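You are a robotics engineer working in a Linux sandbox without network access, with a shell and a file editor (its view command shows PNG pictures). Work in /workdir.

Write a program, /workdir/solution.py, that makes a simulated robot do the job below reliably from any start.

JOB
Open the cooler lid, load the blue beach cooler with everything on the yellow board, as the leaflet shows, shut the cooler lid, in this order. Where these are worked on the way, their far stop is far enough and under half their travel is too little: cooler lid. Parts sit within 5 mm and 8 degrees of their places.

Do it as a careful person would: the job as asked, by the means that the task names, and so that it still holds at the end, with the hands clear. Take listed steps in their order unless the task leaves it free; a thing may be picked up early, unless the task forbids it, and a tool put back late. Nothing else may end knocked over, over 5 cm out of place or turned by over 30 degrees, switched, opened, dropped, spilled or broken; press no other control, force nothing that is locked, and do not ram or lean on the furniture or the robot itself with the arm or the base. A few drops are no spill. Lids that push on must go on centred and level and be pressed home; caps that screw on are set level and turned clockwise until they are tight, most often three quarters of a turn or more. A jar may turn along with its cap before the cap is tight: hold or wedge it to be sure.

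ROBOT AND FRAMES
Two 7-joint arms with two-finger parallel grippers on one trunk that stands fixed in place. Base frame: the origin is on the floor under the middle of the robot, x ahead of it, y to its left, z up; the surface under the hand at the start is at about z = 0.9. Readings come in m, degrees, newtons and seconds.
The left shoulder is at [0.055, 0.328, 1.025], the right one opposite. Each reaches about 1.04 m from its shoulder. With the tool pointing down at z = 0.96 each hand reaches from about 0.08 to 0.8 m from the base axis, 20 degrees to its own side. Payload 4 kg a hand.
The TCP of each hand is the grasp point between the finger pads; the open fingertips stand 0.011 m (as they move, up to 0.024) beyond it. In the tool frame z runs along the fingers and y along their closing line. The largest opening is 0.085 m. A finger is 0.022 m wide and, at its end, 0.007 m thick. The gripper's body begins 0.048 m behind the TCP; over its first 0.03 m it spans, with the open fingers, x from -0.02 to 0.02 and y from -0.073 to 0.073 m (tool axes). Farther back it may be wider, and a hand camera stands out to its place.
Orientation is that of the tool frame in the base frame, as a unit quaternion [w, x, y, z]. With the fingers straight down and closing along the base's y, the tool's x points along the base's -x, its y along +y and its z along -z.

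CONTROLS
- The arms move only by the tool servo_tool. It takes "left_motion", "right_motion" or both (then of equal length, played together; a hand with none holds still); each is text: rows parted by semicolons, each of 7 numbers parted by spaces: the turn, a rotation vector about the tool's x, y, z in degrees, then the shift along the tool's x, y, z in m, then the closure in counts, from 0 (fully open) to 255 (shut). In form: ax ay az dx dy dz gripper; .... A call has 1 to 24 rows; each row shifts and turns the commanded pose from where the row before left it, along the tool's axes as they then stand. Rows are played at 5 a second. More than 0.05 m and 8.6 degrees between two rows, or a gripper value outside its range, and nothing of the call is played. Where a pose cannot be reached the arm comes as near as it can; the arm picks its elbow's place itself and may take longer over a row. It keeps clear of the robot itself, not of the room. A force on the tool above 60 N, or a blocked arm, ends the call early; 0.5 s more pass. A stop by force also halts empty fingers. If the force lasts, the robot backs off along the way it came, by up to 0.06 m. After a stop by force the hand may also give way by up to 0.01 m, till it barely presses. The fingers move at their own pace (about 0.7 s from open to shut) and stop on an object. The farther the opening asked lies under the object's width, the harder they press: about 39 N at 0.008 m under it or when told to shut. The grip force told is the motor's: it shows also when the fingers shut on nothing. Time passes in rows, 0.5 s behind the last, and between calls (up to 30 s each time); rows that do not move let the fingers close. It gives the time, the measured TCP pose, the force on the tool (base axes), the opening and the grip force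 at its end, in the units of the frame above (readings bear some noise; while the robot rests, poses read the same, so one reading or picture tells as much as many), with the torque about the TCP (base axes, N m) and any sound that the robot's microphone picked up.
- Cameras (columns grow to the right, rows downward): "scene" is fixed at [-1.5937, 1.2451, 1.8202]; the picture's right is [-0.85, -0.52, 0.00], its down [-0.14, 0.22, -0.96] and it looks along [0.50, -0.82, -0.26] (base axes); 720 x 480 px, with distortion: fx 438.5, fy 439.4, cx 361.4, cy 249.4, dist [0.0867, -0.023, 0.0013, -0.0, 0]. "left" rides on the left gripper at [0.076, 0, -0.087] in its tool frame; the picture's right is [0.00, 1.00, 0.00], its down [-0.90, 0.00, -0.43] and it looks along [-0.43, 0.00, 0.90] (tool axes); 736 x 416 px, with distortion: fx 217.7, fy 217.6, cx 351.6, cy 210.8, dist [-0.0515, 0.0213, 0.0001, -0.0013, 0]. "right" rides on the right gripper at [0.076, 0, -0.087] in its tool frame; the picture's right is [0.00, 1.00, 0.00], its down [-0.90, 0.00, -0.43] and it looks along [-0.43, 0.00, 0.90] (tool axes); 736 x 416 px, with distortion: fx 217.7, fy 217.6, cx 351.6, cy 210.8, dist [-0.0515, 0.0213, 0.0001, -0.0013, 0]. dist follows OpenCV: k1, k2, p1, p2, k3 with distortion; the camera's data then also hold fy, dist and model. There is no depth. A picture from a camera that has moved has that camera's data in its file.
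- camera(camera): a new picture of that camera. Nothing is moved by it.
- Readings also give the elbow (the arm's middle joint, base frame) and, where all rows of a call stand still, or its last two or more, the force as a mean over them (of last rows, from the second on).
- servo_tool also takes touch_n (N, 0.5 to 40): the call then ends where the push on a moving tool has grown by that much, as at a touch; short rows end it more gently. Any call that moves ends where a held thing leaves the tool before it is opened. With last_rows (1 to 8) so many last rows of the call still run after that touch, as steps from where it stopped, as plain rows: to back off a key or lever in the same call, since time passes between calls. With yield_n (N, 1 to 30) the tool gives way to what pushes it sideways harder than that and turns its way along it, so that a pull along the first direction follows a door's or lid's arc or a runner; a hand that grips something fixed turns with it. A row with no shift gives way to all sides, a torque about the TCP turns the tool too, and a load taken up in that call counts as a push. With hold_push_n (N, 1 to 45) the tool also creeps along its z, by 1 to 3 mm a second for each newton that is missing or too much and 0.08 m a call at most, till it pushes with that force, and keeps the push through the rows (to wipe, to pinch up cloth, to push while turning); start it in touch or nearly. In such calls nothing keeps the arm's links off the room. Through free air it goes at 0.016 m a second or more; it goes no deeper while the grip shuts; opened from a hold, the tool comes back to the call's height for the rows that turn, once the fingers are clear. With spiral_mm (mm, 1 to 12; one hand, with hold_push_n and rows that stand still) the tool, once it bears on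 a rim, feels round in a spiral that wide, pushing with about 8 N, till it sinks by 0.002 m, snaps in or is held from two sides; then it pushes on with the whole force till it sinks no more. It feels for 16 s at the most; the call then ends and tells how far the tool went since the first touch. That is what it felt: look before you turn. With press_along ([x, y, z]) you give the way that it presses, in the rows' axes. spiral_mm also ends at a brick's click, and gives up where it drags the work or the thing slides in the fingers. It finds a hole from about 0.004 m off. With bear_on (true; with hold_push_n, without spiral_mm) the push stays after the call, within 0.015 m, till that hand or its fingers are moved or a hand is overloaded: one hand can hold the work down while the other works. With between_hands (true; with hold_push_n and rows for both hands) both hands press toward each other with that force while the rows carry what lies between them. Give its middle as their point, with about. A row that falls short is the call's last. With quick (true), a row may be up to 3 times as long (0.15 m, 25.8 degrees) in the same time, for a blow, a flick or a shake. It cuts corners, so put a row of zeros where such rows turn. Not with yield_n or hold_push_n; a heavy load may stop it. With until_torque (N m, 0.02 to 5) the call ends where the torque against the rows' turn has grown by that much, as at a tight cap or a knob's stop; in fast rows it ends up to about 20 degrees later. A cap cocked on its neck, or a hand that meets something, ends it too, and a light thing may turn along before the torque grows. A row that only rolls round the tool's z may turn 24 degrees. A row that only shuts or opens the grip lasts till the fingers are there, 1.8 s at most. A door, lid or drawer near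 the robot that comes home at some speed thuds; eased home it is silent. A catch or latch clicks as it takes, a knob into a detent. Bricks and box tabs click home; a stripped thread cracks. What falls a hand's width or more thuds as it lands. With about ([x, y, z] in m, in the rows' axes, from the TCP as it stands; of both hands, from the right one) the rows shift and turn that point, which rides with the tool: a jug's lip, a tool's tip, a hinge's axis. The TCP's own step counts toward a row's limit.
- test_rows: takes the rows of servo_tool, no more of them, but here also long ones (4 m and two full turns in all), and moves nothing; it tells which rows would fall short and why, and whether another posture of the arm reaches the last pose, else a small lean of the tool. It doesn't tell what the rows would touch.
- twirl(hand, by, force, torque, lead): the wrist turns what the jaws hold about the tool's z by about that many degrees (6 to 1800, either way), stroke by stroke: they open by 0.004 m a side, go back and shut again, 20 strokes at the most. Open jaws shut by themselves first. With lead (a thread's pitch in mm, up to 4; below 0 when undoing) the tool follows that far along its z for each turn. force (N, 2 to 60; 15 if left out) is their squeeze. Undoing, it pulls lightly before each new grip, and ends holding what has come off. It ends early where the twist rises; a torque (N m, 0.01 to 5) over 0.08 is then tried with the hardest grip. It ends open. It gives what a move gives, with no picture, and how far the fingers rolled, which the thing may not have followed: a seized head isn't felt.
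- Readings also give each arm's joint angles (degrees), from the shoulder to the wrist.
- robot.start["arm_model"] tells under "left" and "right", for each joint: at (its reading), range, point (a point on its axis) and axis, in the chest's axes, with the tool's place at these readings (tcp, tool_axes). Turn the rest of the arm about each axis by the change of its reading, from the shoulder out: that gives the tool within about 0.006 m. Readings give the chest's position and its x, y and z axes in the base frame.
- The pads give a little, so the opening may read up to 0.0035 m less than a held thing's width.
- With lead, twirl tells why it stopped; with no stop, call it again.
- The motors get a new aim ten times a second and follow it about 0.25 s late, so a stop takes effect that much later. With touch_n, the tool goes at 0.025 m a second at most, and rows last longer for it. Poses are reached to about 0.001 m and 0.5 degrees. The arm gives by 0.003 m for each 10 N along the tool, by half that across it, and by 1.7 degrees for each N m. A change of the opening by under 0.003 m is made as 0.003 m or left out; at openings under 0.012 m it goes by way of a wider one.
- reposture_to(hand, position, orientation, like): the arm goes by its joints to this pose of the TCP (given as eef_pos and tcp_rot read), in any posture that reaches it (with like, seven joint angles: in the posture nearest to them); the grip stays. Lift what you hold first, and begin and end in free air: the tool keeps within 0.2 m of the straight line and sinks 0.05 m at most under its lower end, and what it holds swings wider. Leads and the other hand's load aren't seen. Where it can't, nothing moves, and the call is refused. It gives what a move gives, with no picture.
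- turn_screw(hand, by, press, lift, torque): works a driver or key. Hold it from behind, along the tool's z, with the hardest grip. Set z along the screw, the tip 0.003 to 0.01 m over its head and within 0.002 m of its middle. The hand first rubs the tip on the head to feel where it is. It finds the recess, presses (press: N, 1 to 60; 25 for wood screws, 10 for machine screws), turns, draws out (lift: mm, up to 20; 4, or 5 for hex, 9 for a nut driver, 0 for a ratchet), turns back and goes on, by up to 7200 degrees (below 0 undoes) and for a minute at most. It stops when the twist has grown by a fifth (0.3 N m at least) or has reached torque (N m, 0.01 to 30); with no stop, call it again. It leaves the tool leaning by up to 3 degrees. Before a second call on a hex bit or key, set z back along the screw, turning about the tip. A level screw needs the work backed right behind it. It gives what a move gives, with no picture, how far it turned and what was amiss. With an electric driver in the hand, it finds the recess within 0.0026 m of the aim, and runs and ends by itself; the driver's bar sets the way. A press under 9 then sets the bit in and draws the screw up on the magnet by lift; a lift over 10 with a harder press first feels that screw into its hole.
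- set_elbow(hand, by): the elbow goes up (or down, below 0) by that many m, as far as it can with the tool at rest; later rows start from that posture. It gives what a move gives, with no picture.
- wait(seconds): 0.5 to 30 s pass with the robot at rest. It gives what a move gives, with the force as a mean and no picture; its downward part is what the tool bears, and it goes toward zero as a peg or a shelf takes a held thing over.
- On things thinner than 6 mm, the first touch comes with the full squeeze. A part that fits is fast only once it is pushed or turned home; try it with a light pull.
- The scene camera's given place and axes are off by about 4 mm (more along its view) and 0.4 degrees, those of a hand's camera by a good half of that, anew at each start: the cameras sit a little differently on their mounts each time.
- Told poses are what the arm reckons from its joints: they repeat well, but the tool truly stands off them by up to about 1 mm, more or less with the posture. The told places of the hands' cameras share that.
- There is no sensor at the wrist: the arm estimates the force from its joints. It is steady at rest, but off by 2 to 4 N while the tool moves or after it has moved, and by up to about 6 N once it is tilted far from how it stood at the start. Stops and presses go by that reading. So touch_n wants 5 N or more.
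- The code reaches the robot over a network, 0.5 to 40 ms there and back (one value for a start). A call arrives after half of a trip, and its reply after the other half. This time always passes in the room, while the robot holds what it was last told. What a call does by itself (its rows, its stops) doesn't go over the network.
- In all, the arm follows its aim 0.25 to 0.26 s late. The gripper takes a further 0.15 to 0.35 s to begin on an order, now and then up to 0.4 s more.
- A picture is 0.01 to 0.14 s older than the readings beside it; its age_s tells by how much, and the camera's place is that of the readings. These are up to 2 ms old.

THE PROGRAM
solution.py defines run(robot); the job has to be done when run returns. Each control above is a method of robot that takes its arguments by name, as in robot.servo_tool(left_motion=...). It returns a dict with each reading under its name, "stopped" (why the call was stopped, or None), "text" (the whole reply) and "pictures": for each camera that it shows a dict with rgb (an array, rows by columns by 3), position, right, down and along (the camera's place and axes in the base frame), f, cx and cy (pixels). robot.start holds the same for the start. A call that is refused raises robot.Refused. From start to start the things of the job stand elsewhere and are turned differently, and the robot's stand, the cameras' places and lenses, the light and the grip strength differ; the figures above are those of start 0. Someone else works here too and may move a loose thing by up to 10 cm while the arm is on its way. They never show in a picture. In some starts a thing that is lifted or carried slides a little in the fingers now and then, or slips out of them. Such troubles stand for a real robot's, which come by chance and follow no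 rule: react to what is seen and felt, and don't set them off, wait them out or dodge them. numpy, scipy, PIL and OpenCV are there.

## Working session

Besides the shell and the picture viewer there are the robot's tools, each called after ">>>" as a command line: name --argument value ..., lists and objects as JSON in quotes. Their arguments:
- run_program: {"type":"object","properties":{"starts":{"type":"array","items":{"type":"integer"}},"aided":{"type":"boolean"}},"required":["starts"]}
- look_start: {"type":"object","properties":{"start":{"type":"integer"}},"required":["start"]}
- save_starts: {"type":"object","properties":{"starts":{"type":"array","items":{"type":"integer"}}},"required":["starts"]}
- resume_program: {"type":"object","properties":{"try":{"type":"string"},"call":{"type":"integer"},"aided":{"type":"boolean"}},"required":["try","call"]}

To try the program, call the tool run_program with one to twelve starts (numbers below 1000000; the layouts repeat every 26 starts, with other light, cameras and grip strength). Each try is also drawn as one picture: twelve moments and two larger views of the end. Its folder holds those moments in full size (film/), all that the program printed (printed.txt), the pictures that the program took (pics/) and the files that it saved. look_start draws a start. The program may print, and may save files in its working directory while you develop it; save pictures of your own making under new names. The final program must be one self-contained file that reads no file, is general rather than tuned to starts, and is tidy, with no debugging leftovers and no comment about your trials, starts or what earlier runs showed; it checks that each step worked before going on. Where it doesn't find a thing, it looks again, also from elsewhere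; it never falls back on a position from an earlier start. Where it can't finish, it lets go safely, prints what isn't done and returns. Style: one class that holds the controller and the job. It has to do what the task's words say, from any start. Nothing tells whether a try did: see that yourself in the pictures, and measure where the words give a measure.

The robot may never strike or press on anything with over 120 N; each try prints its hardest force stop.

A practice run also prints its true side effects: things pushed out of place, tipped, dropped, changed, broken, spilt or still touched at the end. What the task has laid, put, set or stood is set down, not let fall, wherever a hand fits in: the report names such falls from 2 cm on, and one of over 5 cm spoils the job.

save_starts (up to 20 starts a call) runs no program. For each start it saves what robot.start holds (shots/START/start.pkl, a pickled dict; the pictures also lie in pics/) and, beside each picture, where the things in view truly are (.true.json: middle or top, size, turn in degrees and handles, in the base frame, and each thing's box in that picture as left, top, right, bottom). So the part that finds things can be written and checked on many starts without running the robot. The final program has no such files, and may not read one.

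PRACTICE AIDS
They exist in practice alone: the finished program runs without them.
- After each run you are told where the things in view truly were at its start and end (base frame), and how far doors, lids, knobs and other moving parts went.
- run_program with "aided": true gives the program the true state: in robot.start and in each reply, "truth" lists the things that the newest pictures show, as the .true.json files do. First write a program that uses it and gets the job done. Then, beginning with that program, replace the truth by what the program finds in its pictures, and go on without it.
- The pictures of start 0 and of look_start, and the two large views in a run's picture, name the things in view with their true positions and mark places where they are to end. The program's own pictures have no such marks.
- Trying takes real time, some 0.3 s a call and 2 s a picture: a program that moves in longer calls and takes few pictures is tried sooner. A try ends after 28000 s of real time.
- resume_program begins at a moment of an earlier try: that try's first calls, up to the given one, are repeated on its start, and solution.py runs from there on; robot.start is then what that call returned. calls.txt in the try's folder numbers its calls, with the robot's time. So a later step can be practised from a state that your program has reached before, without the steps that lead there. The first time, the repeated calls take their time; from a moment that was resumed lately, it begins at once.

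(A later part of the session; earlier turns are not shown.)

```bash
cd /workdir && ls && wc -l src/*.py && cat build.py && cat src/job.py | sed -n 1,420p
```

```text
build.py
dev
dev2
dev3
pics
runs
shots
solution.py
src
src_old
start0
tools_m.py
v
  225 src/eye.py
  217 src/find.py
   87 src/geo.py
  781 src/job.py
  153 src/shapes.py
 1463 total
import sys
src=''.join(open(f'/workdir/src/{n}.py').read() for n in ('geo','eye','shapes','find','job'))
if len(sys.argv)>1:
    a=open('/workdir/dev3/aid.py').read(); aid=a[a.index('NAMES ='):a.index('def true_pose')]
    src+=open('/workdir/dev3/spy.py').read().replace('_AID',aid)
    for extra in sys.argv[2:]: src+=open(extra).read()
compile(src,'solution.py','exec')
open('/workdir/solution.py','w').write(src); print(len(src.split('\n')),'lines')


SIDE = {"left": 1, "right": -1}
SAFE = RIM + 0.075
STEM = 0.006
LANES = [side * y for side in (1, -1) for y in (0.15, 0.2145, 0.255, 0.295, 0.335, 0.378)]
UPRIGHT = np.cos(np.radians(10))


class Trouble(Exception):
    """A step went wrong; the hand backs off and the step is tried anew."""


class CoolerJob:
    def __init__(self, robot):
        self.robot, self.state = robot, robot.start
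        self.mounts = {hand: camera_mount(robot.start["pictures"][hand]) for hand in SIDE}
        self.hand, self.width = "left", OPENING
        self.cooler = self.board = self.overview = self.way_back = None
        self.nest = shift(z=FLOOR)
        self.done, self.loaded, self.tried, self.latched, self.failures = [], [], [], False, 0
        self.likely = dict.fromkeys(PARTS, 0.0) | {"thermometer": -0.32, "marker": 0.32}
        self.occupied = {y for part in PARTS.values() for y in part.holders}

    # ---- Controller: one hand works at a time, the other waits aside.

    def reading(self, name):
        return self.state[f"{self.hand}_{name}"]

    def tcp(self):
        w, x, y, z = self.reading("tcp_rot")
        pose = shift(*self.reading("eef_pos"))
        pose[:3, :3] = Rotation.from_quat([x, y, z, w]).as_matrix()
        return pose

    def rows(self, poses, step, angle):
        """The rows that lead straight from pose to pose, none longer than the step and the angle."""
        closure = int(np.clip(round(255 * (1 - self.width / OPENING)), 0, 255))
        rows = []
        for start, end in zip([self.tcp(), *poses], poses):
            count = int(max(1, *np.ceil(np.divide(gap(start, end), (step, angle)))))
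            change = offset(inv(start) @ end) / count
            for done in range(count):
                row = np.r_[np.degrees(change[3:]), Rotation.from_rotvec(-done * change[3:]).apply(change[:3])]
                rows.append(" ".join(f"{value:.5f}" for value in row) + f" {closure}")
        return rows

    def reaches(self, poses):
        with suppress(self.robot.Refused):
            return "fall short" not in self.robot.test_rows(**{f"{self.hand}_motion": "; ".join(self.rows(poses, 1, 180))})["text"]
        return False

    def play(self, poses, step=0.04, **options):
        """Runs straight from pose to pose; tells whether the way was gone to its end."""
        rows = self.rows(poses, step, min(7.5, 250 * step))
        for first in range(0, len(rows), 24):
            self.state = self.robot.servo_tool(**{f"{self.hand}_motion": "; ".join(rows[first:first + 24])}, **options)
            if "left the tool" in self.state["text"] and self.way_back:
                raise Trouble("the part slipped out of the fingers")
            if self.state["stopped"] or "out of reach" in self.state["text"]:
                return False
        return True

    def move(self, *poses, step=0.04):
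        done = self.play(poses, step)
        distance, angle = gap(self.tcp(), poses[-1])
        if not done or distance > 0.006 or angle > 3:
            raise Trouble(f"the {self.hand} hand did not get where it was sent")

    def feel(self, pose, force=6, step=0.005):
        """Creeps to a pose until something is touched twice; gives the distance that is left."""
        for _ in range(2):
            if self.play([pose], step, touch_n=force):
                break
        return gap(self.tcp(), pose)[0]

    def grip(self, width):
        self.width = width
        self.play([self.tcp()])
        return self.reading("gripper_width")

    def look(self):
        self.reply = self.robot.camera(camera=self.hand)
        picture, opening = self.reply["pictures"][self.hand], self.reading("gripper_width")
        if self.mounts[self.hand][1] < 0.8 and opening > 0.084:
            self.mounts[self.hand] = max(self.mounts[self.hand], camera_mount(picture), key=lambda item: item[1])
        return View(picture, self.mounts[self.hand][0], opening)

    def wrist(self, pose, hand=None):
        """Where the wrist stands from the shoulder."""
        return pose[:3, 3] - 0.309 * pose[:3, 2] - [0.06, 0.33 * SIDE[hand or self.hand], 1.025]

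    def stretch(self, pose, hand=None):
        return np.linalg.norm(self.wrist(pose, hand))

    def azimuth(self, pose, hand=None):
        x, y, _ = self.wrist(pose, hand)
        return np.degrees(np.arctan2(y, x))

    def roll(self, pose, hand=None):
        """Roughly the last joint's angle."""
        return wrap(np.degrees(np.arctan2(pose[0, 1], -pose[1, 1])) - self.azimuth(pose, hand))

    def eased(self, pose, about=None):
        """The pose, leaned about a point as little as brings it into reach."""
        pivot = shift(*(pose if about is None else about)[:3, 3])
        leaned = [pivot @ turn("y", -lean) @ inv(pivot) @ pose for lean in range(35)]
        return next((pose for pose in leaned if self.stretch(pose) < 0.715), leaned[-1])

    def reposture(self, pose):
        x, y, z, w = Rotation.from_matrix(pose[:3, :3]).as_quat()
        like = [-self.azimuth(pose), 0, 0, 85, 0, 70, self.roll(pose)]
        self.state = self.robot.reposture_to(hand=self.hand, position=pose[:3, 3].tolist(), orientation=[w, x, y, z], like=like)

    def way_round(self, here, pose):
        """A straight way on which the wrist turns in the direction that its last joint allows."""
        twist = self.roll(pose) - self.roll(here)
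        shares = (0.25, 0.5, 0.75) if abs(twist) > 90 else ()
        return [blend(here @ turn("z", -twist * k), pose @ turn("z", twist * (1 - k)), k) for k in shares] + [pose]

    def swing(self, pose):
        self.move(*self.way_round(self.tcp(), pose))

    def route(self, pose, height=SAFE):
        """The way to a pose over all that stands on the counter."""
        start, end = (self.eased(at_height(p, max(p[2, 3], height))) for p in (self.tcp(), pose))
        return [start, *self.way_round(start, end), pose]

    def travel(self, pose):
        self.move(*self.route(pose))

    def unwind(self, pose):
        """Takes the empty hand high over the board and from there to a pose, in a plain posture."""
        here, self.width = self.tcp(), OPENING
        high = shift(*([0.35, np.clip(pose[1, 3], -0.35, 0.35), 1.26] - here[:3, 3])) @ here
        if not self.play([self.eased(at_height(here, max(here[2, 3], SAFE))), plumbed(high)]):
            here = plumbed(self.tcp())
            self.play([self.eased(at_height(here, here[2, 3] + 0.02)), self.eased(at_height(here, 1.22))])
        if self.tcp()[2, 3] < SAFE + 0.03:
            self.reposture(self.eased(at_height(plumbed(here), 1.26)))
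        self.reposture(pose)

    def park(self):
        self.unwind(shift(0.30, 0.52 * SIDE[self.hand], 1.30) @ tool(30 * SIDE[self.hand], 20))

    def limber(self):
        """Opens the hand, and unwinds the arm if its joints have wandered far."""
        self.width, joints = OPENING, np.abs(self.reading("joint angles"))
        if max(joints[0], joints[2]) > 70 or joints[5] > 112 or joints[6] > 100:
            self.unwind(shift(0.36, 0.28 * SIDE[self.hand], 1.26) @ tool(0, 20))

    def approach(self, hand, pose):
        """Brings this hand, empty and open, to a pose."""
        if hand != self.hand:
            self.park()
            self.hand = hand
        self.limber()
        self.travel(pose)

    def viewpoint(self, target, distance, attitude, up=12):
        """The tool's pose at which its camera sees the target from that far, clear of the fingers."""
        sight = place(attitude @ turn("y", -up), [0, 0, distance]) + place(attitude, CAMERA[:3, 3])
        return shift(*(target - sight)) @ attitude

    def take(self, pose, width, *lift):
        """Creeps to a grasp, shuts the fingers on something of that width and lifts it along the given shifts."""
        if self.feel(pose) > 0.005:
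            raise Trouble("the fingers met something on their way")
        opening = self.width
        if abs(self.grip(0.0) - width) > 0.004:
            self.grip(opening)
            raise Trouble("the fingers did not close on the part")
        grasp = self.tcp()
        self.way_back = opening, [change @ grasp for change in reversed(lift)], grasp
        self.move(*(change @ grasp for change in lift), step=0.01)
        return grasp

    def release(self, width):
        self.way_back = None
        self.grip(width)

    def back_off(self):
        """Puts back what the hand still holds and takes it up to where it is clear of everything."""
        way_back, self.way_back, self.overview = self.way_back, None, None
        if way_back and self.grip(0.0) > 0.003:
            opening, above, grasp = way_back
            with suppress(Trouble, self.robot.Refused):
                high = self.eased(at_height(above[0], SAFE + 0.13))
                if not self.play(self.route(high, high[2, 3])):
                    self.reposture(high)
                self.move(above[0])
                self.move(*above, step=0.01)
                self.feel(grasp)
            self.grip(opening)
        here = self.tcp()
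        self.play([self.eased(at_height(here, here[2, 3] + 0.04)), self.eased(at_height(here, max(here[2, 3] + 0.04, SAFE)))], 0.02)
        self.grip(OPENING)
        self.limber()

    # ---- The lid

    def see_cooler(self, view, shut=False):
        """Brings the cooler's pose up to date; tells whether it was found."""
        for reach in (0.012, 0.12):
            pose, support = find_cooler(view, self.cooler, shut, reach, reach)
            if support > (0.55 if shut else 0.7):
                self.cooler = pose
                return True
        return False

    def search_cooler(self):
        for x, y, pitch in ((0.36, -0.2, 45), (0.4, -0.05, 40), (0.4, -0.4, 40)):
            self.approach("right", shift(x, y, 1.27) @ tool(0, pitch))
            pose, support = find_cooler(self.look(), shift(0.65, y + 0.05), True, 0.2, 0.36)
            if support > 0.52:
                return pose
        raise Trouble("the cooler was not found")

    def lid_angle(self):
        if self.cooler is None:
            self.cooler = self.search_cooler()
        self.approach("right", self.cooler @ shift(-0.2, 0.02 * self.failures, RIM + 0.14) @ tool(0, 62))
        view = self.look()
        if not (self.see_cooler(view) or self.see_cooler(view, shut=True)):
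            raise Trouble("the cooler was not found")
        return find_lid(view, self.cooler)

    def look_inside(self):
        self.width = OPENING
        self.travel(self.eased(self.cooler @ shift(-0.065, 0, RIM + 0.11) @ tool(0, 25), self.cooler @ shift(z=RIM)))
        view = self.look()
        if not self.see_cooler(view):
            raise Trouble("the open cooler was not found")
        return view

    def is_open(self):
        return self.lid_angle() > 98 and self.look_inside() is not None

    def lid_hold(self, angle, inward=0.0):
        """The tool's pose with the lid's tab between the fingers."""
        radius = np.interp(angle, [45, 80], [0.2245, 0.223]) - inward
        tab = self.cooler @ shift(*place(HINGE @ turn("y", angle), [-radius, 0, 0.013]))
        return self.eased(tab @ tool(0, np.interp(angle, [0, 45, 85, 108], [52, 66, 66, 56])) @ shift(z=-0.0076), tab)

    def take_lid(self):
        angle = self.lid_angle()
        angle = 0 if angle < 5 else 108 if angle > 100 else angle
        self.move(self.lid_hold(angle) @ shift(z=-0.05))
        if angle == 0 and not self.see_cooler(self.look(), shut=True):
            raise Trouble("the lid's tab was not found")
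        self.move(self.lid_hold(angle) @ shift(z=-0.03))
        if self.feel(self.lid_hold(angle)) > 0.005:
            raise Trouble("the fingers met the lid")
        if abs(self.grip(0.076) - 0.08) > 0.0015:
            self.leave_lid()
            raise Trouble("the fingers did not close on the lid's tab")
        return angle

    def leave_lid(self):
        self.grip(OPENING)
        self.play([self.tcp() @ shift(z=-0.06)], step=0.02)

    def open_lid(self):
        """Swings the lid back, bearing a little toward its hinge so that the empty cooler is not lifted."""
        angles = np.r_[np.arange(self.take_lid() + 3, 106, 3), 106]
        self.play([self.lid_hold(angle, np.interp(angle, [55, 78], [0, 0.004])) for angle in angles])
        self.leave_lid()

    def shut_lid(self):
        angle = self.take_lid()
        if self.play([self.lid_hold(between) for between in np.arange(angle - 3, 8, -3)]):
            for between in range(min(7, int(angle)), -5, -1):
                self.play([self.lid_hold(between)])
                pressed = self.reading("force")[2] > 30
                self.latched = "click" in self.state["text"] or (pressed and self.tcp()[2, 3] < self.lid_hold(0)[2, 3] + 0.002)
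                if self.latched or pressed:
                    break
        self.leave_lid()

    # ---- The insert, the stones and the packs

    def survey(self, aside=0.0):
        middle = self.cooler @ shift(-0.27, 0.07) if self.board is None else self.board
        pose = middle @ shift(-0.05, aside, 1.22) @ tool(0, 22)
        self.approach("left" if pose[1, 3] > 0.06 else "right", pose)
        self.overview = self.look()
        if self.board is None:
            board, support = find_board(self.overview, middle)
            self.board = board if support > 0.42 else None

    def locate(self, name):
        """Where a part stands: by the last overview or else by new ones, in its holder or anywhere on the board."""
        part = PARTS[name]
        for aside in (0.0, -0.15, 0.15):
            if aside or self.overview is None:
                self.survey(aside)
            if self.board is None:
                continue
            top = self.board @ shift(z=BOARD)
            patches = [(top @ shift(y=y), 0.02, 0.006, [np.eye(4)], 0.001) for y in part.holders]
            patches += [(top @ shift(y=aside), 0.1, 0.3 if part.holders else 0.14, turns("z", range(-90, 90, 4)), 0.003, 6)]
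            for patch in patches:
                pose = find_standing(self.overview, part, self.board, *patch)
                if pose is not None:
                    return pose
        raise Trouble(f"the {name} was not found")

    def see_standing(self, name, near, least=0.57):
        upright, attitudes = shift(*near[:3, 3]) @ turn("z", heading(near)), turns("z", (-2, 0, 2))
        if PARTS[name].holders and near[2, 2] < 0.996:
            attitudes = [inv(upright) @ near @ lean for lean in turns("x", (-4, 0, 4))]
        pose = find_standing(self.look(), PARTS[name], self.board, upright, 0.012, 0.008, attitudes, 0.001, least=least)
        if pose is None:
            raise Trouble(f"the {name} is no longer where it was")
        return pose

    def pick(self, name, pose, hand, opening):
        """Lifts a standing part; gives its pose in the tool's frame and the way on to above the cooler's rim."""
        part, azimuth = PARTS[name], np.degrees(np.arctan2(pose[1, 3] - 0.33 * SIDE[hand], 0.6))
        if name == "insert" and abs(wrap(heading(pose) - azimuth)) > 90:
            pose = pose @ turn("z", 180)
        self.approach(hand, self.viewpoint(place(pose, [0, 0, 0.06]), 0.27, turn("x", 0.4 * azimuth) @ tool(0, 20)))
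        pose = self.see_standing(name, pose, 0.47)
        self.swing(pose @ shift(z=0.06) @ part.hold)
        pose = self.see_standing(name, pose)
        self.width = opening
        self.move(pose @ shift(z=0.035) @ part.hold)
        lift = [shift(*0.045 * pose[:3, 2])]
        if name == "insert":
            far = place(pose, np.c_[rounded(0.0835, 0.1232, 0.0135), np.zeros(20)])[:, 0].max()
            clear_of_handle = min(0, self.cooler[0, 3] - 0.157 - far)
            lift = [shift(z=0.012), shift(clear_of_handle, 0, 0.012), shift(clear_of_handle, 0, 0.057)]
        self.likely[name] = place(inv(self.board), pose[:3, 3])[1]
        self.occupied = {y for y in self.occupied if abs(y - self.likely[name]) > 0.02}
        held = inv(self.take(pose @ part.hold, part.width, *lift)) @ pose
        here = self.tcp()
        aside = here[1, 3] - self.cooler[1, 3]
        return held, [shift(z=0.075) @ here, shift(0, np.clip(aside, -0.25, 0.25) - aside, 0.13) @ here]

    def seat(self, name):
        return self.cooler @ (shift(z=FLOOR) if name == "insert" else self.nest) @ PARTS[name].seat

    def contents(self):
        inside = [(PARTS[name].shape, self.cooler @ self.nest @ PARTS[name].seat) for name in self.loaded]
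        return [(OPEN_COOLER, self.cooler), *inside]

    def posed(self, pose, held):
        """The tool's pose that brings the held part to this pose, leaned if that is out of reach."""
        return self.eased(pose @ inv(held), pose)

    def aim(self, name, held, dangling=False):
        """Measures anew how the part sits in the fingers."""
        view = self.look()
        pose, support = find_held(view, PARTS[name], view.tool @ held, dangling)
        if support < 0.5:
            raise Trouble(f"the {name} does not sit in the fingers as it was taken")
        seen = inv(view.tool) @ pose
        if PARTS[name].head and abs(place(inv(held) @ seen, [0, 0, -0.044])[0]) < 0.004:
            return blend(held, seen, 0.5)
        return seen

    def lower(self, seat, held, over, inside, home):
        """Feels a part into its opening, a little aside if it strikes the edge, and on down. Heights are over the seat."""
        for x, y in ((0, 0), (0, 2.5), (0, -2.5), (2.5, 0), (-2.5, 0), (0, 5), (0, -5), (5, 0), (-5, 0)):
            aimed = shift(x / 1000, y / 1000) @ seat
            self.move(self.posed(aimed @ shift(z=over), held), step=0.02)
            if (self.feel(self.posed(aimed @ shift(z=inside), held), step=0.003) < 0.004
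                    and self.feel(aimed @ shift(z=home) @ inv(held), force=7) < 0.016):
                return
            self.move(self.posed(aimed @ shift(z=over), held), step=0.02)
        raise Trouble("the part does not go into its place")

    def load_insert(self, name):
        held, way = self.pick(name, self.locate(name), "right", 0.04)
        rim = RIM - FLOOR
        self.move(*way, self.seat(name) @ shift(z=rim + 0.025) @ inv(held), step=0.03)
        held = self.aim(name, held)
        self.lower(self.seat(name), held, rim + 0.008, rim - 0.025, -0.002)
        self.release(0.04)
        self.move(shift(z=0.06) @ self.tcp(), step=0.03)

    def load_stone(self, name):
        held, way = self.pick(name, self.locate_upright(name), "right", 0.055)
        inward = -np.sign(PARTS[name].seat[1, 3])
        self.move(*way, self.posed(self.seat(name) @ shift(0, 0.02 * inward, 0.16), held), step=0.03)
        held = self.aim(name, held)
        way = [self.seat(name) @ shift(0, y * inward, z) for y, z in ((0.015, 0.13), (0.008, 0.1), (0.004, 0.07))]
        self.move(*(self.posed(pose, held) for pose in way), step=0.02)
        self.lower(self.seat(name), held, 0.047, 0.02, -0.0015)
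        self.release(0.05)
        here = self.tcp()
        self.move(self.eased(shift(0, 0.008 * inward, 0.04) @ here), self.eased(shift(-0.06, 0.058 * inward, 0.1) @ here), step=0.02)

    def pack_hand(self, name, pose):
        """The hand that stretches least to take the pack and to seat it."""
        ends = pose @ shift(z=0.12) @ PARTS[name].hold, shift(z=0.04) @ self.seat(name) @ PARTS[name].hold
        return min(SIDE, key=lambda hand: max(self.stretch(end, hand) for end in ends) + 0.03 * (hand != self.hand))

    def load_pack(self, name):
        pose = self.locate_upright(name)
        held, way = self.pick(name, pose, self.pack_hand(name, pose), 0.055)
        outward = np.sign(PARTS[name].seat[1, 3])
        lean = shift(0, 0.001 * outward)
        if abs(PARTS[name].seat[1, 3]) > 0.05:
            lean = lean @ shift(z=0.0014) @ turn("x", 6 * outward)
        self.move(*way, self.posed(shift(z=0.16) @ self.seat(name) @ lean, held), step=0.03)
        held = self.aim(name, held)
        seat = self.seat(name) @ lean
        self.move(*(self.posed(shift(z=z) @ seat, held) for z in (0.12, 0.08)), step=0.02)
        self.lower(seat, held, 0.047, 0.02, -0.0015)
        self.release(0.03)
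        self.move(self.eased(shift(*0.035 * seat[:3, 2]) @ self.tcp()), step=0.01)
        self.move(self.eased(shift(-0.03, 0, 0.04) @ self.tcp()))

    def is_loaded(self, name):
        """Looks into the cooler: does the part sit in its place?"""
        view, part = self.look_inside(), PARTS[name]
        others = self.contents()[:1] + self.contents()[2:]
        if name != "insert":
            others.append((part.shape, self.seat(name)))
```

```bash
cd /workdir && sed -n 420,781p src/job.py
```

```text
            others.append((part.shape, self.seat(name)))
        guess = at_height(self.cooler @ self.nest, self.cooler[2, 3] + FLOOR)
        pose, support = seek(view, PARTS["insert"].shape, guess, 0.003, 0.003, [np.eye(4)], 0.001, (1.5, 1.5, 0.4, 0, 0, 0.7), others)[0]
        if support > 0.55:
            self.nest = inv(self.cooler) @ pose
        if name == "insert":
            return support > 0.6
        leans = (0,) if part.head else (-6, -3, 0, 3, 6)
        poses = [self.seat(name) @ turn("x", lean) for lean in leans]
        guess = search([view], part.shape, poses, lattice(0.003, 0.003, 0, 0.001), self.contents(), pitch=3)[0][1]
        pose, support = fit([view], part.shape, guess, (1, 1, 1, 2, 1, 1), self.contents())
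        return support > (0.59 if "stone" in name else 0.5) and shade(view, part, pose) > 0.7

    # ---- The pins: each is pinched by its stem, laid out in the board's middle and taken there by its head.

    def lying(self, name, x, y, stem):
        height = 0.0165 if name == "thermometer" else 0.0065
        return self.board @ shift(x, y, BOARD + height) @ turn("z", stem + 180) @ turn("y", 90)

    def nearer_hand(self, point):
        return "left" if point[1] > self.board[1, 3] + 0.15 else "right"

    def locate_pin(self, name, xs=(-0.15, 0.22), ys=(-0.49, 0.58), others=()):
        """Looks over a patch of the board and the counter round it, first where the pin is likeliest."""
        lookouts = [(y, lean) for y in (-0.32, 0.0, 0.32) if ys[0] < y < ys[1] for lean in (0, -22 if y else 22)]
        lookouts.sort(key=lambda item: (abs(item[0] - self.likely[name]), bool(item[1]) != self.failures % 2))
        best, merit, others = None, 0.0, [(COOLER_BULK, self.cooler), *others]
        for y, lean in lookouts:
            target = place(self.board, [0, y, BOARD])
            self.approach(self.nearer_hand(target), self.viewpoint(target, 0.37, turn("x", lean) @ tool(0, 15), up=16))
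            for found, support, pose in find_pins(self.look(), name, self.board, others, xs, np.clip([y - 0.26, y + 0.26], *ys)):
                doubt = 0.1 * self.tries_at(pose, 360) + 0.4 * max(0, abs(place(inv(self.board), pose[:3, 3])[1] - self.likely[name]) - 0.2)
                if found > 1.45 and support > 0.42 and found - doubt > merit:
                    best, merit = pose, found - doubt
            if merit > 1.9:
                break
        return best

    def tries_at(self, pose, within):
        """How often this step has been tried at this place, with an attitude within so many degrees."""
        return sum(distance < 0.025 and angle < within for distance, angle in (gap(pose, tried) for tried in self.tried))

    def see_pin(self, name, near, earlier=None):
        """The pin's pose by a new picture, alone or together with an earlier one."""
        view, walls = self.look(), [(TRAY, self.board)]
        if earlier is None:
            x, y, _ = place(inv(self.board), near[:3, 3])
            found = find_pins(view, name, self.board, [], (x - 0.06, x + 0.06), (y - 0.06, y + 0.06), [near])
            _, support, pose = max(found, key=lambda item: item[0] + item[1])
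        else:
            pose, support = fit_pin([earlier, view], name, self.board, near, walls)
            support = min(support, fit([view], PARTS[name].shape, pose, (1, 1, 1, 1, 1, 1), walls)[1])
        if support < 0.43:
            raise Trouble(f"the {name} is no longer where it was")
        return pose, view

    def clearance(self, pose, opening):
        """Least distances of the gripper from the surfaces below and from what stands on them."""
        tip, half = fingertip(opening), opening / 2
        outline = [(0.011, half, tip - 0.04), (0.011, half, tip - 0.02), (0.011, half, tip), (0.011, 0, tip), (0.011, half + 0.007, tip),
                   (0.011, half + 0.013, tip - 0.006), (0.014, half + 0.014, tip - 0.04), (0.014, half + 0.031, tip - 0.047),
                   (0.018, 0.066, -0.075), (0.038, 0.03, -0.105), (0.045, 0.045, -0.25)]
        line = np.concatenate([np.linspace(a, b, 5) for a, b in zip(outline, outline[1:])])
        points = [line * [sx, sy, 1] for sx in np.linspace(-1, 1, 7) for sy in (-1, 1)]
        points.append([[x, y, z] for x, z in ((0.088, -0.087), (0.1, -0.11), (-0.053, -0.087)) for y in (-0.02, 0.02)])
        points = place(pose, np.concatenate(points))
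        x, y, z = place(inv(self.board), points).T
        floor = np.minimum(z - COUNTER, np.max([abs(x) - 0.107, abs(y) - 0.462, z - BOARD], 0))
        things = [np.max([abs(x) - 0.05, abs(abs(y)[:, None] - WALLS).min(1) - 0.0023, z - BOARD - 0.032], 0),
                  np.maximum(np.hypot(x, abs(y) - 0.41) - 0.009, z - BOARD - 0.032),
                  np.maximum(y + 0.464, 0.87 * (0.55 * (z - BOARD) - 0.12 - x))]
        things += [np.maximum(abs(y - holder) - 0.013, np.hypot(x, z - BOARD - 0.0485) - (0.07 if abs(holder) < 0.2 else 0.0575))
                   for holder in self.occupied]
        x, y, z = place(inv(self.cooler), points).T
        things += [np.max([abs(x) - 0.106, abs(y) - 0.146, z - RIM], 0), np.max([abs(x + 0.07) - 0.075, abs(y) - 0.16, abs(z - 1.0) - 0.03], 0)]
        return floor.min(), np.min(things)

    def strain(self, grasp, opening, hand=None):
        """How much a grasp cramps the gripper and the arm."""
        (floor, things), stretch = self.clearance(grasp, opening), self.stretch(grasp, hand)
        excesses = (0.0012 - floor, 0.008 - things, 0.001 - things, abs(self.roll(grasp, hand)) - 140, grasp[2, 2] + 0.65,
                    0.36 - stretch, stretch - 0.7)
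        return np.maximum(excesses, 0) @ (400, 100, 800, 0.025, 3, 10, 30)

    def pinches(self, name, pose, rest, like):
        """Ways to pinch a pin and lay it down at rest, best first: the tool's poses there and here, and the width held."""
        part, upward = PARTS[name], np.degrees(np.arctan2(-pose[2, 1], -pose[2, 0]))
        rolls = range(0, 360, 15) if abs(pose[2, 2]) > 0.8 else upward + np.arange(-36, 37, 12)
        if name == "marker":
            rolls = [roll for roll in rolls if abs(wrap(roll, 180)) < 60]
        places = [(-along, STEM) for along in (0.02, 0.016, 0.028, 0.036)] + [(part.head / 2, part.width)]
        options = []
        for pitch, spin in product((90, 75, 105, 62, 118, 135), (0, 180)):
            holds = []
            for (along, width), depth in product(places, (0.008, 0.006, 0.004, 0.0025)):
                hold = shift(z=along) @ tool(0, pitch, spin) @ shift(z=depth - fingertip(width))
                on_head = max(0, 0.015 + 0.014 * max(0, -hold[2, 2]) + along * abs(hold[0, 2])) if along < 0 else 0.001
                cost = self.strain(rest @ hold, width + 0.01) + 400 * on_head - 30 * depth + abs(pitch - 90) / 300 + 8 * abs(along + 0.02)
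                holds.append((cost, hold, width))
            for roll in rolls:
                rolled, aslant = pose @ turn("z", roll), abs(wrap(roll, 180)) * (name == "marker")
                cost, hold, width = min(((cost + self.strain(rolled @ hold, width + 0.01) + aslant * (width + 0.004), hold, width)
                                         for cost, hold, width in holds), key=lambda item: item[0])
                grasp = rolled @ hold
                cost += (1 + grasp[2, 2]) / 3 + 0.3 * (self.tries_at(grasp, 20) + self.tries_at(grasp @ turn("z", 180), 12))
                if cost < 3 + self.failures / 4:
                    change = 0 if like is None else min(gap(like, grasp)[1] / 100, 0.4)
                    options.append((cost + change, grasp, rest @ hold, width))
        return [option[1:] for option in sorted(options, key=lambda option: option[0])]

    def is_clear(self, way, margin):
        poses = [blend(a, b, share) for a, b in zip(way, way[1:]) for share in np.arange(1, 7) / 6]
        return all(self.clearance(pose, self.width)[1] > margin for pose in poses)

    def plan_pinch(self, name, pose, rest, like=None):
        """The best pinch that the arm can carry through: the way to before it, the grasp, its width and the way on to the rest."""
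        here = self.tcp()
        for grasp, down, width in self.pinches(name, pose, rest, like)[:40]:
            way_in, high, self.width = [], at_height(here, max(here[2, 3], BOARD + 0.16)), width + 0.01
            if like is None or gap(like, grasp)[0] > 0.03 or gap(like, grasp)[1] > 26:
                way_in = [high, *self.way_round(high, grasp @ shift(z=-0.16)), grasp @ shift(z=-0.085)]
            for height in BOARD + np.array([0.09 if self.loaded else 0.17, 0.21]):
                start = at_height(grasp @ shift(z=-0.08), height)
                way_on = [start, *self.way_round(start, at_height(down, height)), shift(z=0.03) @ down, down]
                if (self.is_clear([*way_in, grasp @ shift(z=-0.05)], 0) and self.is_clear(way_on[:-2], 0.004)
                        and self.reaches([*way_in, grasp @ shift(z=-0.05), grasp, *way_on, shift(z=0.12) @ down])):
                    return way_in, grasp, width, way_on
        return None

    def rake(self, head):
        """Pushes a pin that lies between the empty holders out along its lane, with shut fingers."""
        x, y, _ = place(inv(self.board), head)
        lane = min(LANES, key=lambda lane: abs(lane - y))
        if self.loaded and -0.07 < x < 0.09 and abs(lane - y) < 0.02:
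            start, end = (self.board @ shift(along, lane, BOARD + 0.003 + fingertip(0)) @ tool(90) for along in (x - 0.07, max(x, 0.051)))
            self.width = 0.0
            self.travel(shift(z=0.045) @ start)
            if self.feel(start) < 0.005:
                self.feel(end)

    def lay_out(self, name, pose, rest):
        """Pinches a pin, by its stem if there is room, and lays it down again as given."""
        hand = self.nearer_hand(pose[:3, 3])
        if self.failures % 2 and abs(pose[1, 3]) < 0.2:
            hand = "left" if hand == "right" else "right"
        lean = 20 if hand == "right" and pose[1, 3] > self.board[1, 3] - 0.15 else -20
        self.tried.append(pose)
        self.approach(hand, self.viewpoint([*pose[:2, 3], BOARD + 0.02], 0.28, turn("x", lean) @ tool(0, 15)))
        pose, view = self.see_pin(name, pose)
        self.overview = grasp = None
        try:
            for _ in range(4):
                plan = self.plan_pinch(name, pose, rest, grasp)
                if plan is None:
                    self.rake(place(pose, [0, 0, PARTS[name].head / 2]))
                    raise Trouble(f"the {name} lay where the {self.hand} hand could not get at it")
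                way_in, grasp, width, way_on = plan
                if not way_in:
                    break
                self.move(*way_in)
                pose, _ = self.see_pin(name, pose, view)
        finally:
            self.tried += [] if grasp is None else [grasp]
        self.move(grasp @ shift(z=-0.05), grasp @ shift(z=-0.03))
        roofed = self.clearance(shift(z=0.04) @ grasp, width)[1] < 0.004
        self.take(grasp, width, shift(*(-0.04 * grasp[:3, 2])) if roofed else shift(z=0.04))
        self.move(*way_on[:-1])
        self.feel(way_on[-1], step=0.003)
        self.release(width + 0.024)
        self.move(shift(z=0.04) @ way_on[-1], step=0.02)
        self.move(shift(z=0.12) @ way_on[-1])

    def secure_thermometer(self):
        """Lays the thermometer safely if it could roll off the board's front edge."""
        name, insert = "thermometer", self.locate("insert")
        pose = self.locate_pin(name, (-0.13, -0.07), (-0.49, -0.14), [(INSERT_BULK, insert)])
        if pose is not None:
            on_board = inv(self.board) @ pose
            x, _, z = place(on_board, [0, 0, 0.007])
            if z > BOARD + 0.011 and x + 0.105 < 0.018 * abs(on_board[1, 2]):
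                self.lay_out(name, pose, self.lying(name, -0.06, -0.295, 180))

    def load_pin(self, name):
        part, rest = PARTS[name], self.lying(name, 0, 0.085, 98)

        def at_rest(pose):
            return gap(pose, rest)[0] < 0.03 and pose[:3, 2] @ rest[:3, 2] > 0.94 and pose[:3, 0] @ rest[:3, 0] > 0.9

        pose = self.locate_pin(name)
        if pose is None:
            raise Trouble(f"the {name} was not found")
        if not at_rest(pose):
            self.lay_out(name, pose, rest)
            self.likely[name] = 0.0
        self.approach("right", self.viewpoint(rest[:3, 3], 0.25, tool(90, 35)))
        pose, view = self.see_pin(name, rest)
        if not at_rest(pose):
            raise Trouble(f"the {name} did not stay where it was laid")
        grasp = pose @ part.hold @ shift(z=-0.02)
        self.move(shift(z=0.08) @ grasp, shift(z=0.025) @ grasp)
        pose, _ = self.see_pin(name, pose, view)
        self.width = part.width + 0.016
        self.move(shift(z=0.02) @ pose @ part.hold)
        held = inv(self.take(pose @ part.hold, part.width, shift(z=0.03))) @ pose
        held[1, 3] = 0
        beside = self.cooler @ shift(-0.17, 0, RIM + 0.1) @ tool(0, 24, 180)
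        before_wall = self.seat("thermometer") @ shift(z=0.122) @ inv(held)
        self.move(shift(z=0.19) @ self.tcp(), beside, before_wall)
        held = self.aim(name, held)
        self.move(self.posed(self.seat(name) @ shift(z=0.1), held))
        self.lower(self.seat(name), held, 0.048, 0.028, 0.01)
        self.release(part.width + 0.005)
        here = self.tcp()
        self.move(shift(z=0.04) @ here, step=0.01)
        self.move(shift(-0.03, 0, 0.1) @ here, self.cooler @ shift(-0.15, 0, RIM + 0.13) @ tool(90, 0))

    def see_dial(self):
        """Where the seated thermometer stands, and by how many degrees its dial has yet to turn."""
        seat, self.width = self.seat("thermometer"), 0.038
        self.move(*self.route(shift(z=0.035) @ seat @ DIAL_HOLD, RIM + 0.01))
        pose, needle, support = find_dial(self.look(), seat)
        if support < 0.5:
            raise Trouble("the dial was not found")
        return shift(*(pose[:2, 3] - seat[:2, 3])) @ seat, wrap(NEEDLE - needle)

    def turn_dial(self):
        """Turns the thermometer in its tube, in strokes for which it is raised clear of the packs."""
        for _ in range(7):
            pose, angle = self.see_dial()
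            if abs(angle) < 3:
                break
            stroke = np.clip(angle, -45, 45)
            raised = shift(z=min(0.013, 0.003 + abs(stroke) / 2000)) @ pose
            self.move(shift(z=0.012) @ pose @ DIAL_HOLD, step=0.02)
            self.feel(pose @ DIAL_HOLD)
            self.grip(0.0)
            self.play([raised @ DIAL_HOLD, self.eased(raised @ turn("z", stroke) @ DIAL_HOLD)], step=0.02)
            self.grip(0.038)
            self.move(self.eased(shift(z=0.018) @ self.tcp()), step=0.02)

    # ---- Stones and packs that have fallen over

    def locate_upright(self, name):
        """Where a stone or pack stands. After a failure it may lean or lie, and is then stood up first."""
        for y in (self.likely[name], 0.0, -0.3, 0.3) if self.failures and self.board is not None else ():
            target, views = place(self.board, [0, y, BOARD + 0.04]), []
            for lean in (-20, 20):
                self.approach(self.nearer_hand(target), self.viewpoint(target, 0.31, turn("x", lean) @ tool(0, 15), up=16))
                views.append(self.look())
            pose, support = find_fallen(views, name, self.board, y)
            if support > 0.55:
                if pose[2, 2] > UPRIGHT and self.failures % 2:
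                    return pose
                self.stand_up(name, pose)
                break
        return self.locate(name)

    def rescues(self, name, pose, hand):
        """Ways to take a fallen part and stand it up, best first: cost, opening, grasp, place, and its pose in the tool's frame."""
        part, options = PARTS[name], []
        faces = [twin for twin in (pose, pose @ turn("z", 180)) if twin[2, 1] > -0.25]
        if "pack" in name:
            holds, spots = rim_holds(), product((-0.04, 0.06), range(0, 360, 30))
        else:
            holds, spots = handle_holds(), product([y for y in part.holders if y not in self.occupied][:1], (0, 180))
        rests = [self.board @ shift(0, y, BOARD) @ turn("z", yaw) for y, yaw in spots]
        for (cost, opening, before, after), face, spin in product(holds, faces, turns("z", (0, 180))):
            grasp = face @ before @ spin
            cost += self.strain(grasp, opening, hand) + 0.7 * self.tries_at(grasp, 25) + (1 + grasp[2, 2]) / 3
            if cost < 8:
                downs = sorted(((self.strain(rest @ after @ spin, part.width, hand) + gap(grasp, rest @ after @ spin)[1] / 500, rest)
                                for rest in rests), key=lambda item: item[0])
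                options += [(cost + more, opening, grasp, rest, inv(after @ spin)) for more, rest in downs[:2]]
        return sorted(options, key=lambda option: option[0])

    def plan_rescue(self, name, pose):
        """The best rescue that an arm can carry through; that arm is brought near."""
        height = SAFE + 0.02
        options = {hand: self.rescues(name, pose, hand)[:60] for hand in SIDE}
        for hand in sorted(filter(options.get, SIDE), key=lambda hand: options[hand][0][0]):
            self.approach(hand, shift(0.37, np.clip(pose[1, 3] * SIDE[hand], 0, 0.35) * SIDE[hand], height + 0.02) @ tool(0, 20))
            for _, self.width, grasp, rest, held in options[hand]:
                before = grasp @ shift(z=-0.07)
                way_in = [*self.way_round(self.tcp(), at_height(before, height)), before]
                way_on = [at_height(grasp, height), *self.way_round(at_height(grasp, height), at_height(rest @ inv(held), height))]
                if self.is_clear([*way_in, grasp @ shift(z=-0.02)], 0) and self.reaches([*way_in, grasp, *way_on, rest @ inv(held)]):
                    return way_in, grasp, way_on, rest, held
        raise Trouble(f"the {name} lies where no hand can get at it")

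    def stand_up(self, name, pose):
        """Stands a fallen stone in a holder, a fallen pack in the board's middle."""
        part, self.overview = PARTS[name], None
        way_in, grasp, way_on, rest, held = self.plan_rescue(name, pose)
        self.tried += [grasp, grasp @ turn("z", 180)]
        self.move(*way_in, grasp @ shift(z=-0.045))
        if self.feel(grasp) > 0.017:
            raise Trouble("the fingers met something on their way")
        opening = self.width
        self.grip(0.0)
        getattr(self, "peek", int)()
        self.way_back = opening, [way_on[0]], grasp
        self.play(way_on[:1], step=0.01)
        getattr(self, "peek", int)()
        if abs(self.reading("gripper_width") - part.width) > 0.004:
            raise Trouble("the fingers did not close on the part")
        self.move(*way_on, step=0.03)
        if "pack" in name:
            self.move(shift(z=0.03) @ rest @ inv(held), step=0.02)
            self.feel(shift(z=-0.025) @ rest @ inv(held))
        else:
            self.lower(rest, self.aim(name, held, dangling=True), 0.045, 0.02, -0.0015)
        self.likely[name] = place(inv(self.board), rest[:3, 3])[1]
        getattr(self, "peek", int)()
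        self.release(part.width + 0.006)
        getattr(self, "peek", int)()
        self.move(self.tcp() @ shift(z=-0.06), step=0.01)

    # ---- The job

    def insist(self, step, action, check, tries):
        """Repeats a step until it is seen to have worked."""
        self.tried = []
        for failures in range(tries):
            self.failures = failures
            try:
                if not (failures and check()):
                    action()
                    if not check():
                        print(f"{step}: not seen to have worked")
                        continue
                self.done.append(step)
                return True
            except (Trouble, self.robot.Refused) as trouble:
                print(f"{step}: {trouble}")
                with suppress(Trouble, self.robot.Refused):
                    self.back_off()
        return False

    def work(self):
        """Does the steps in their order, as far as they can be done."""
        if not self.insist("open the lid", self.open_lid, self.is_open, 4):
            return
        self.insist("secure the thermometer", self.secure_thermometer, lambda: True, 1)
        for name, part in PARTS.items():
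            load = self.load_pin if part.head else getattr(self, "load_" + name.split()[-1])
            if not self.insist(name, lambda: load(name), lambda: self.is_loaded(name), 9 if part.head else 6):
                return
            self.loaded.append(name)
            if name == "thermometer":
                self.insist("turn the dial upright", self.turn_dial, lambda: abs(self.see_dial()[1]) < 5, 3)
        self.insist("shut the lid", self.shut_lid, lambda: self.latched and self.lid_angle() < 5, 4)

    def run(self):
        self.work()
        with suppress(Trouble, self.robot.Refused):
            self.park()
        undone = [step for step in ("open the lid", *PARTS, "turn the dial upright", "shut the lid") if step not in self.done]
        print("Not done: " + ", ".join(undone) if undone else "The cooler is loaded and shut.")


def run(robot):
    CoolerJob(robot).run()
```

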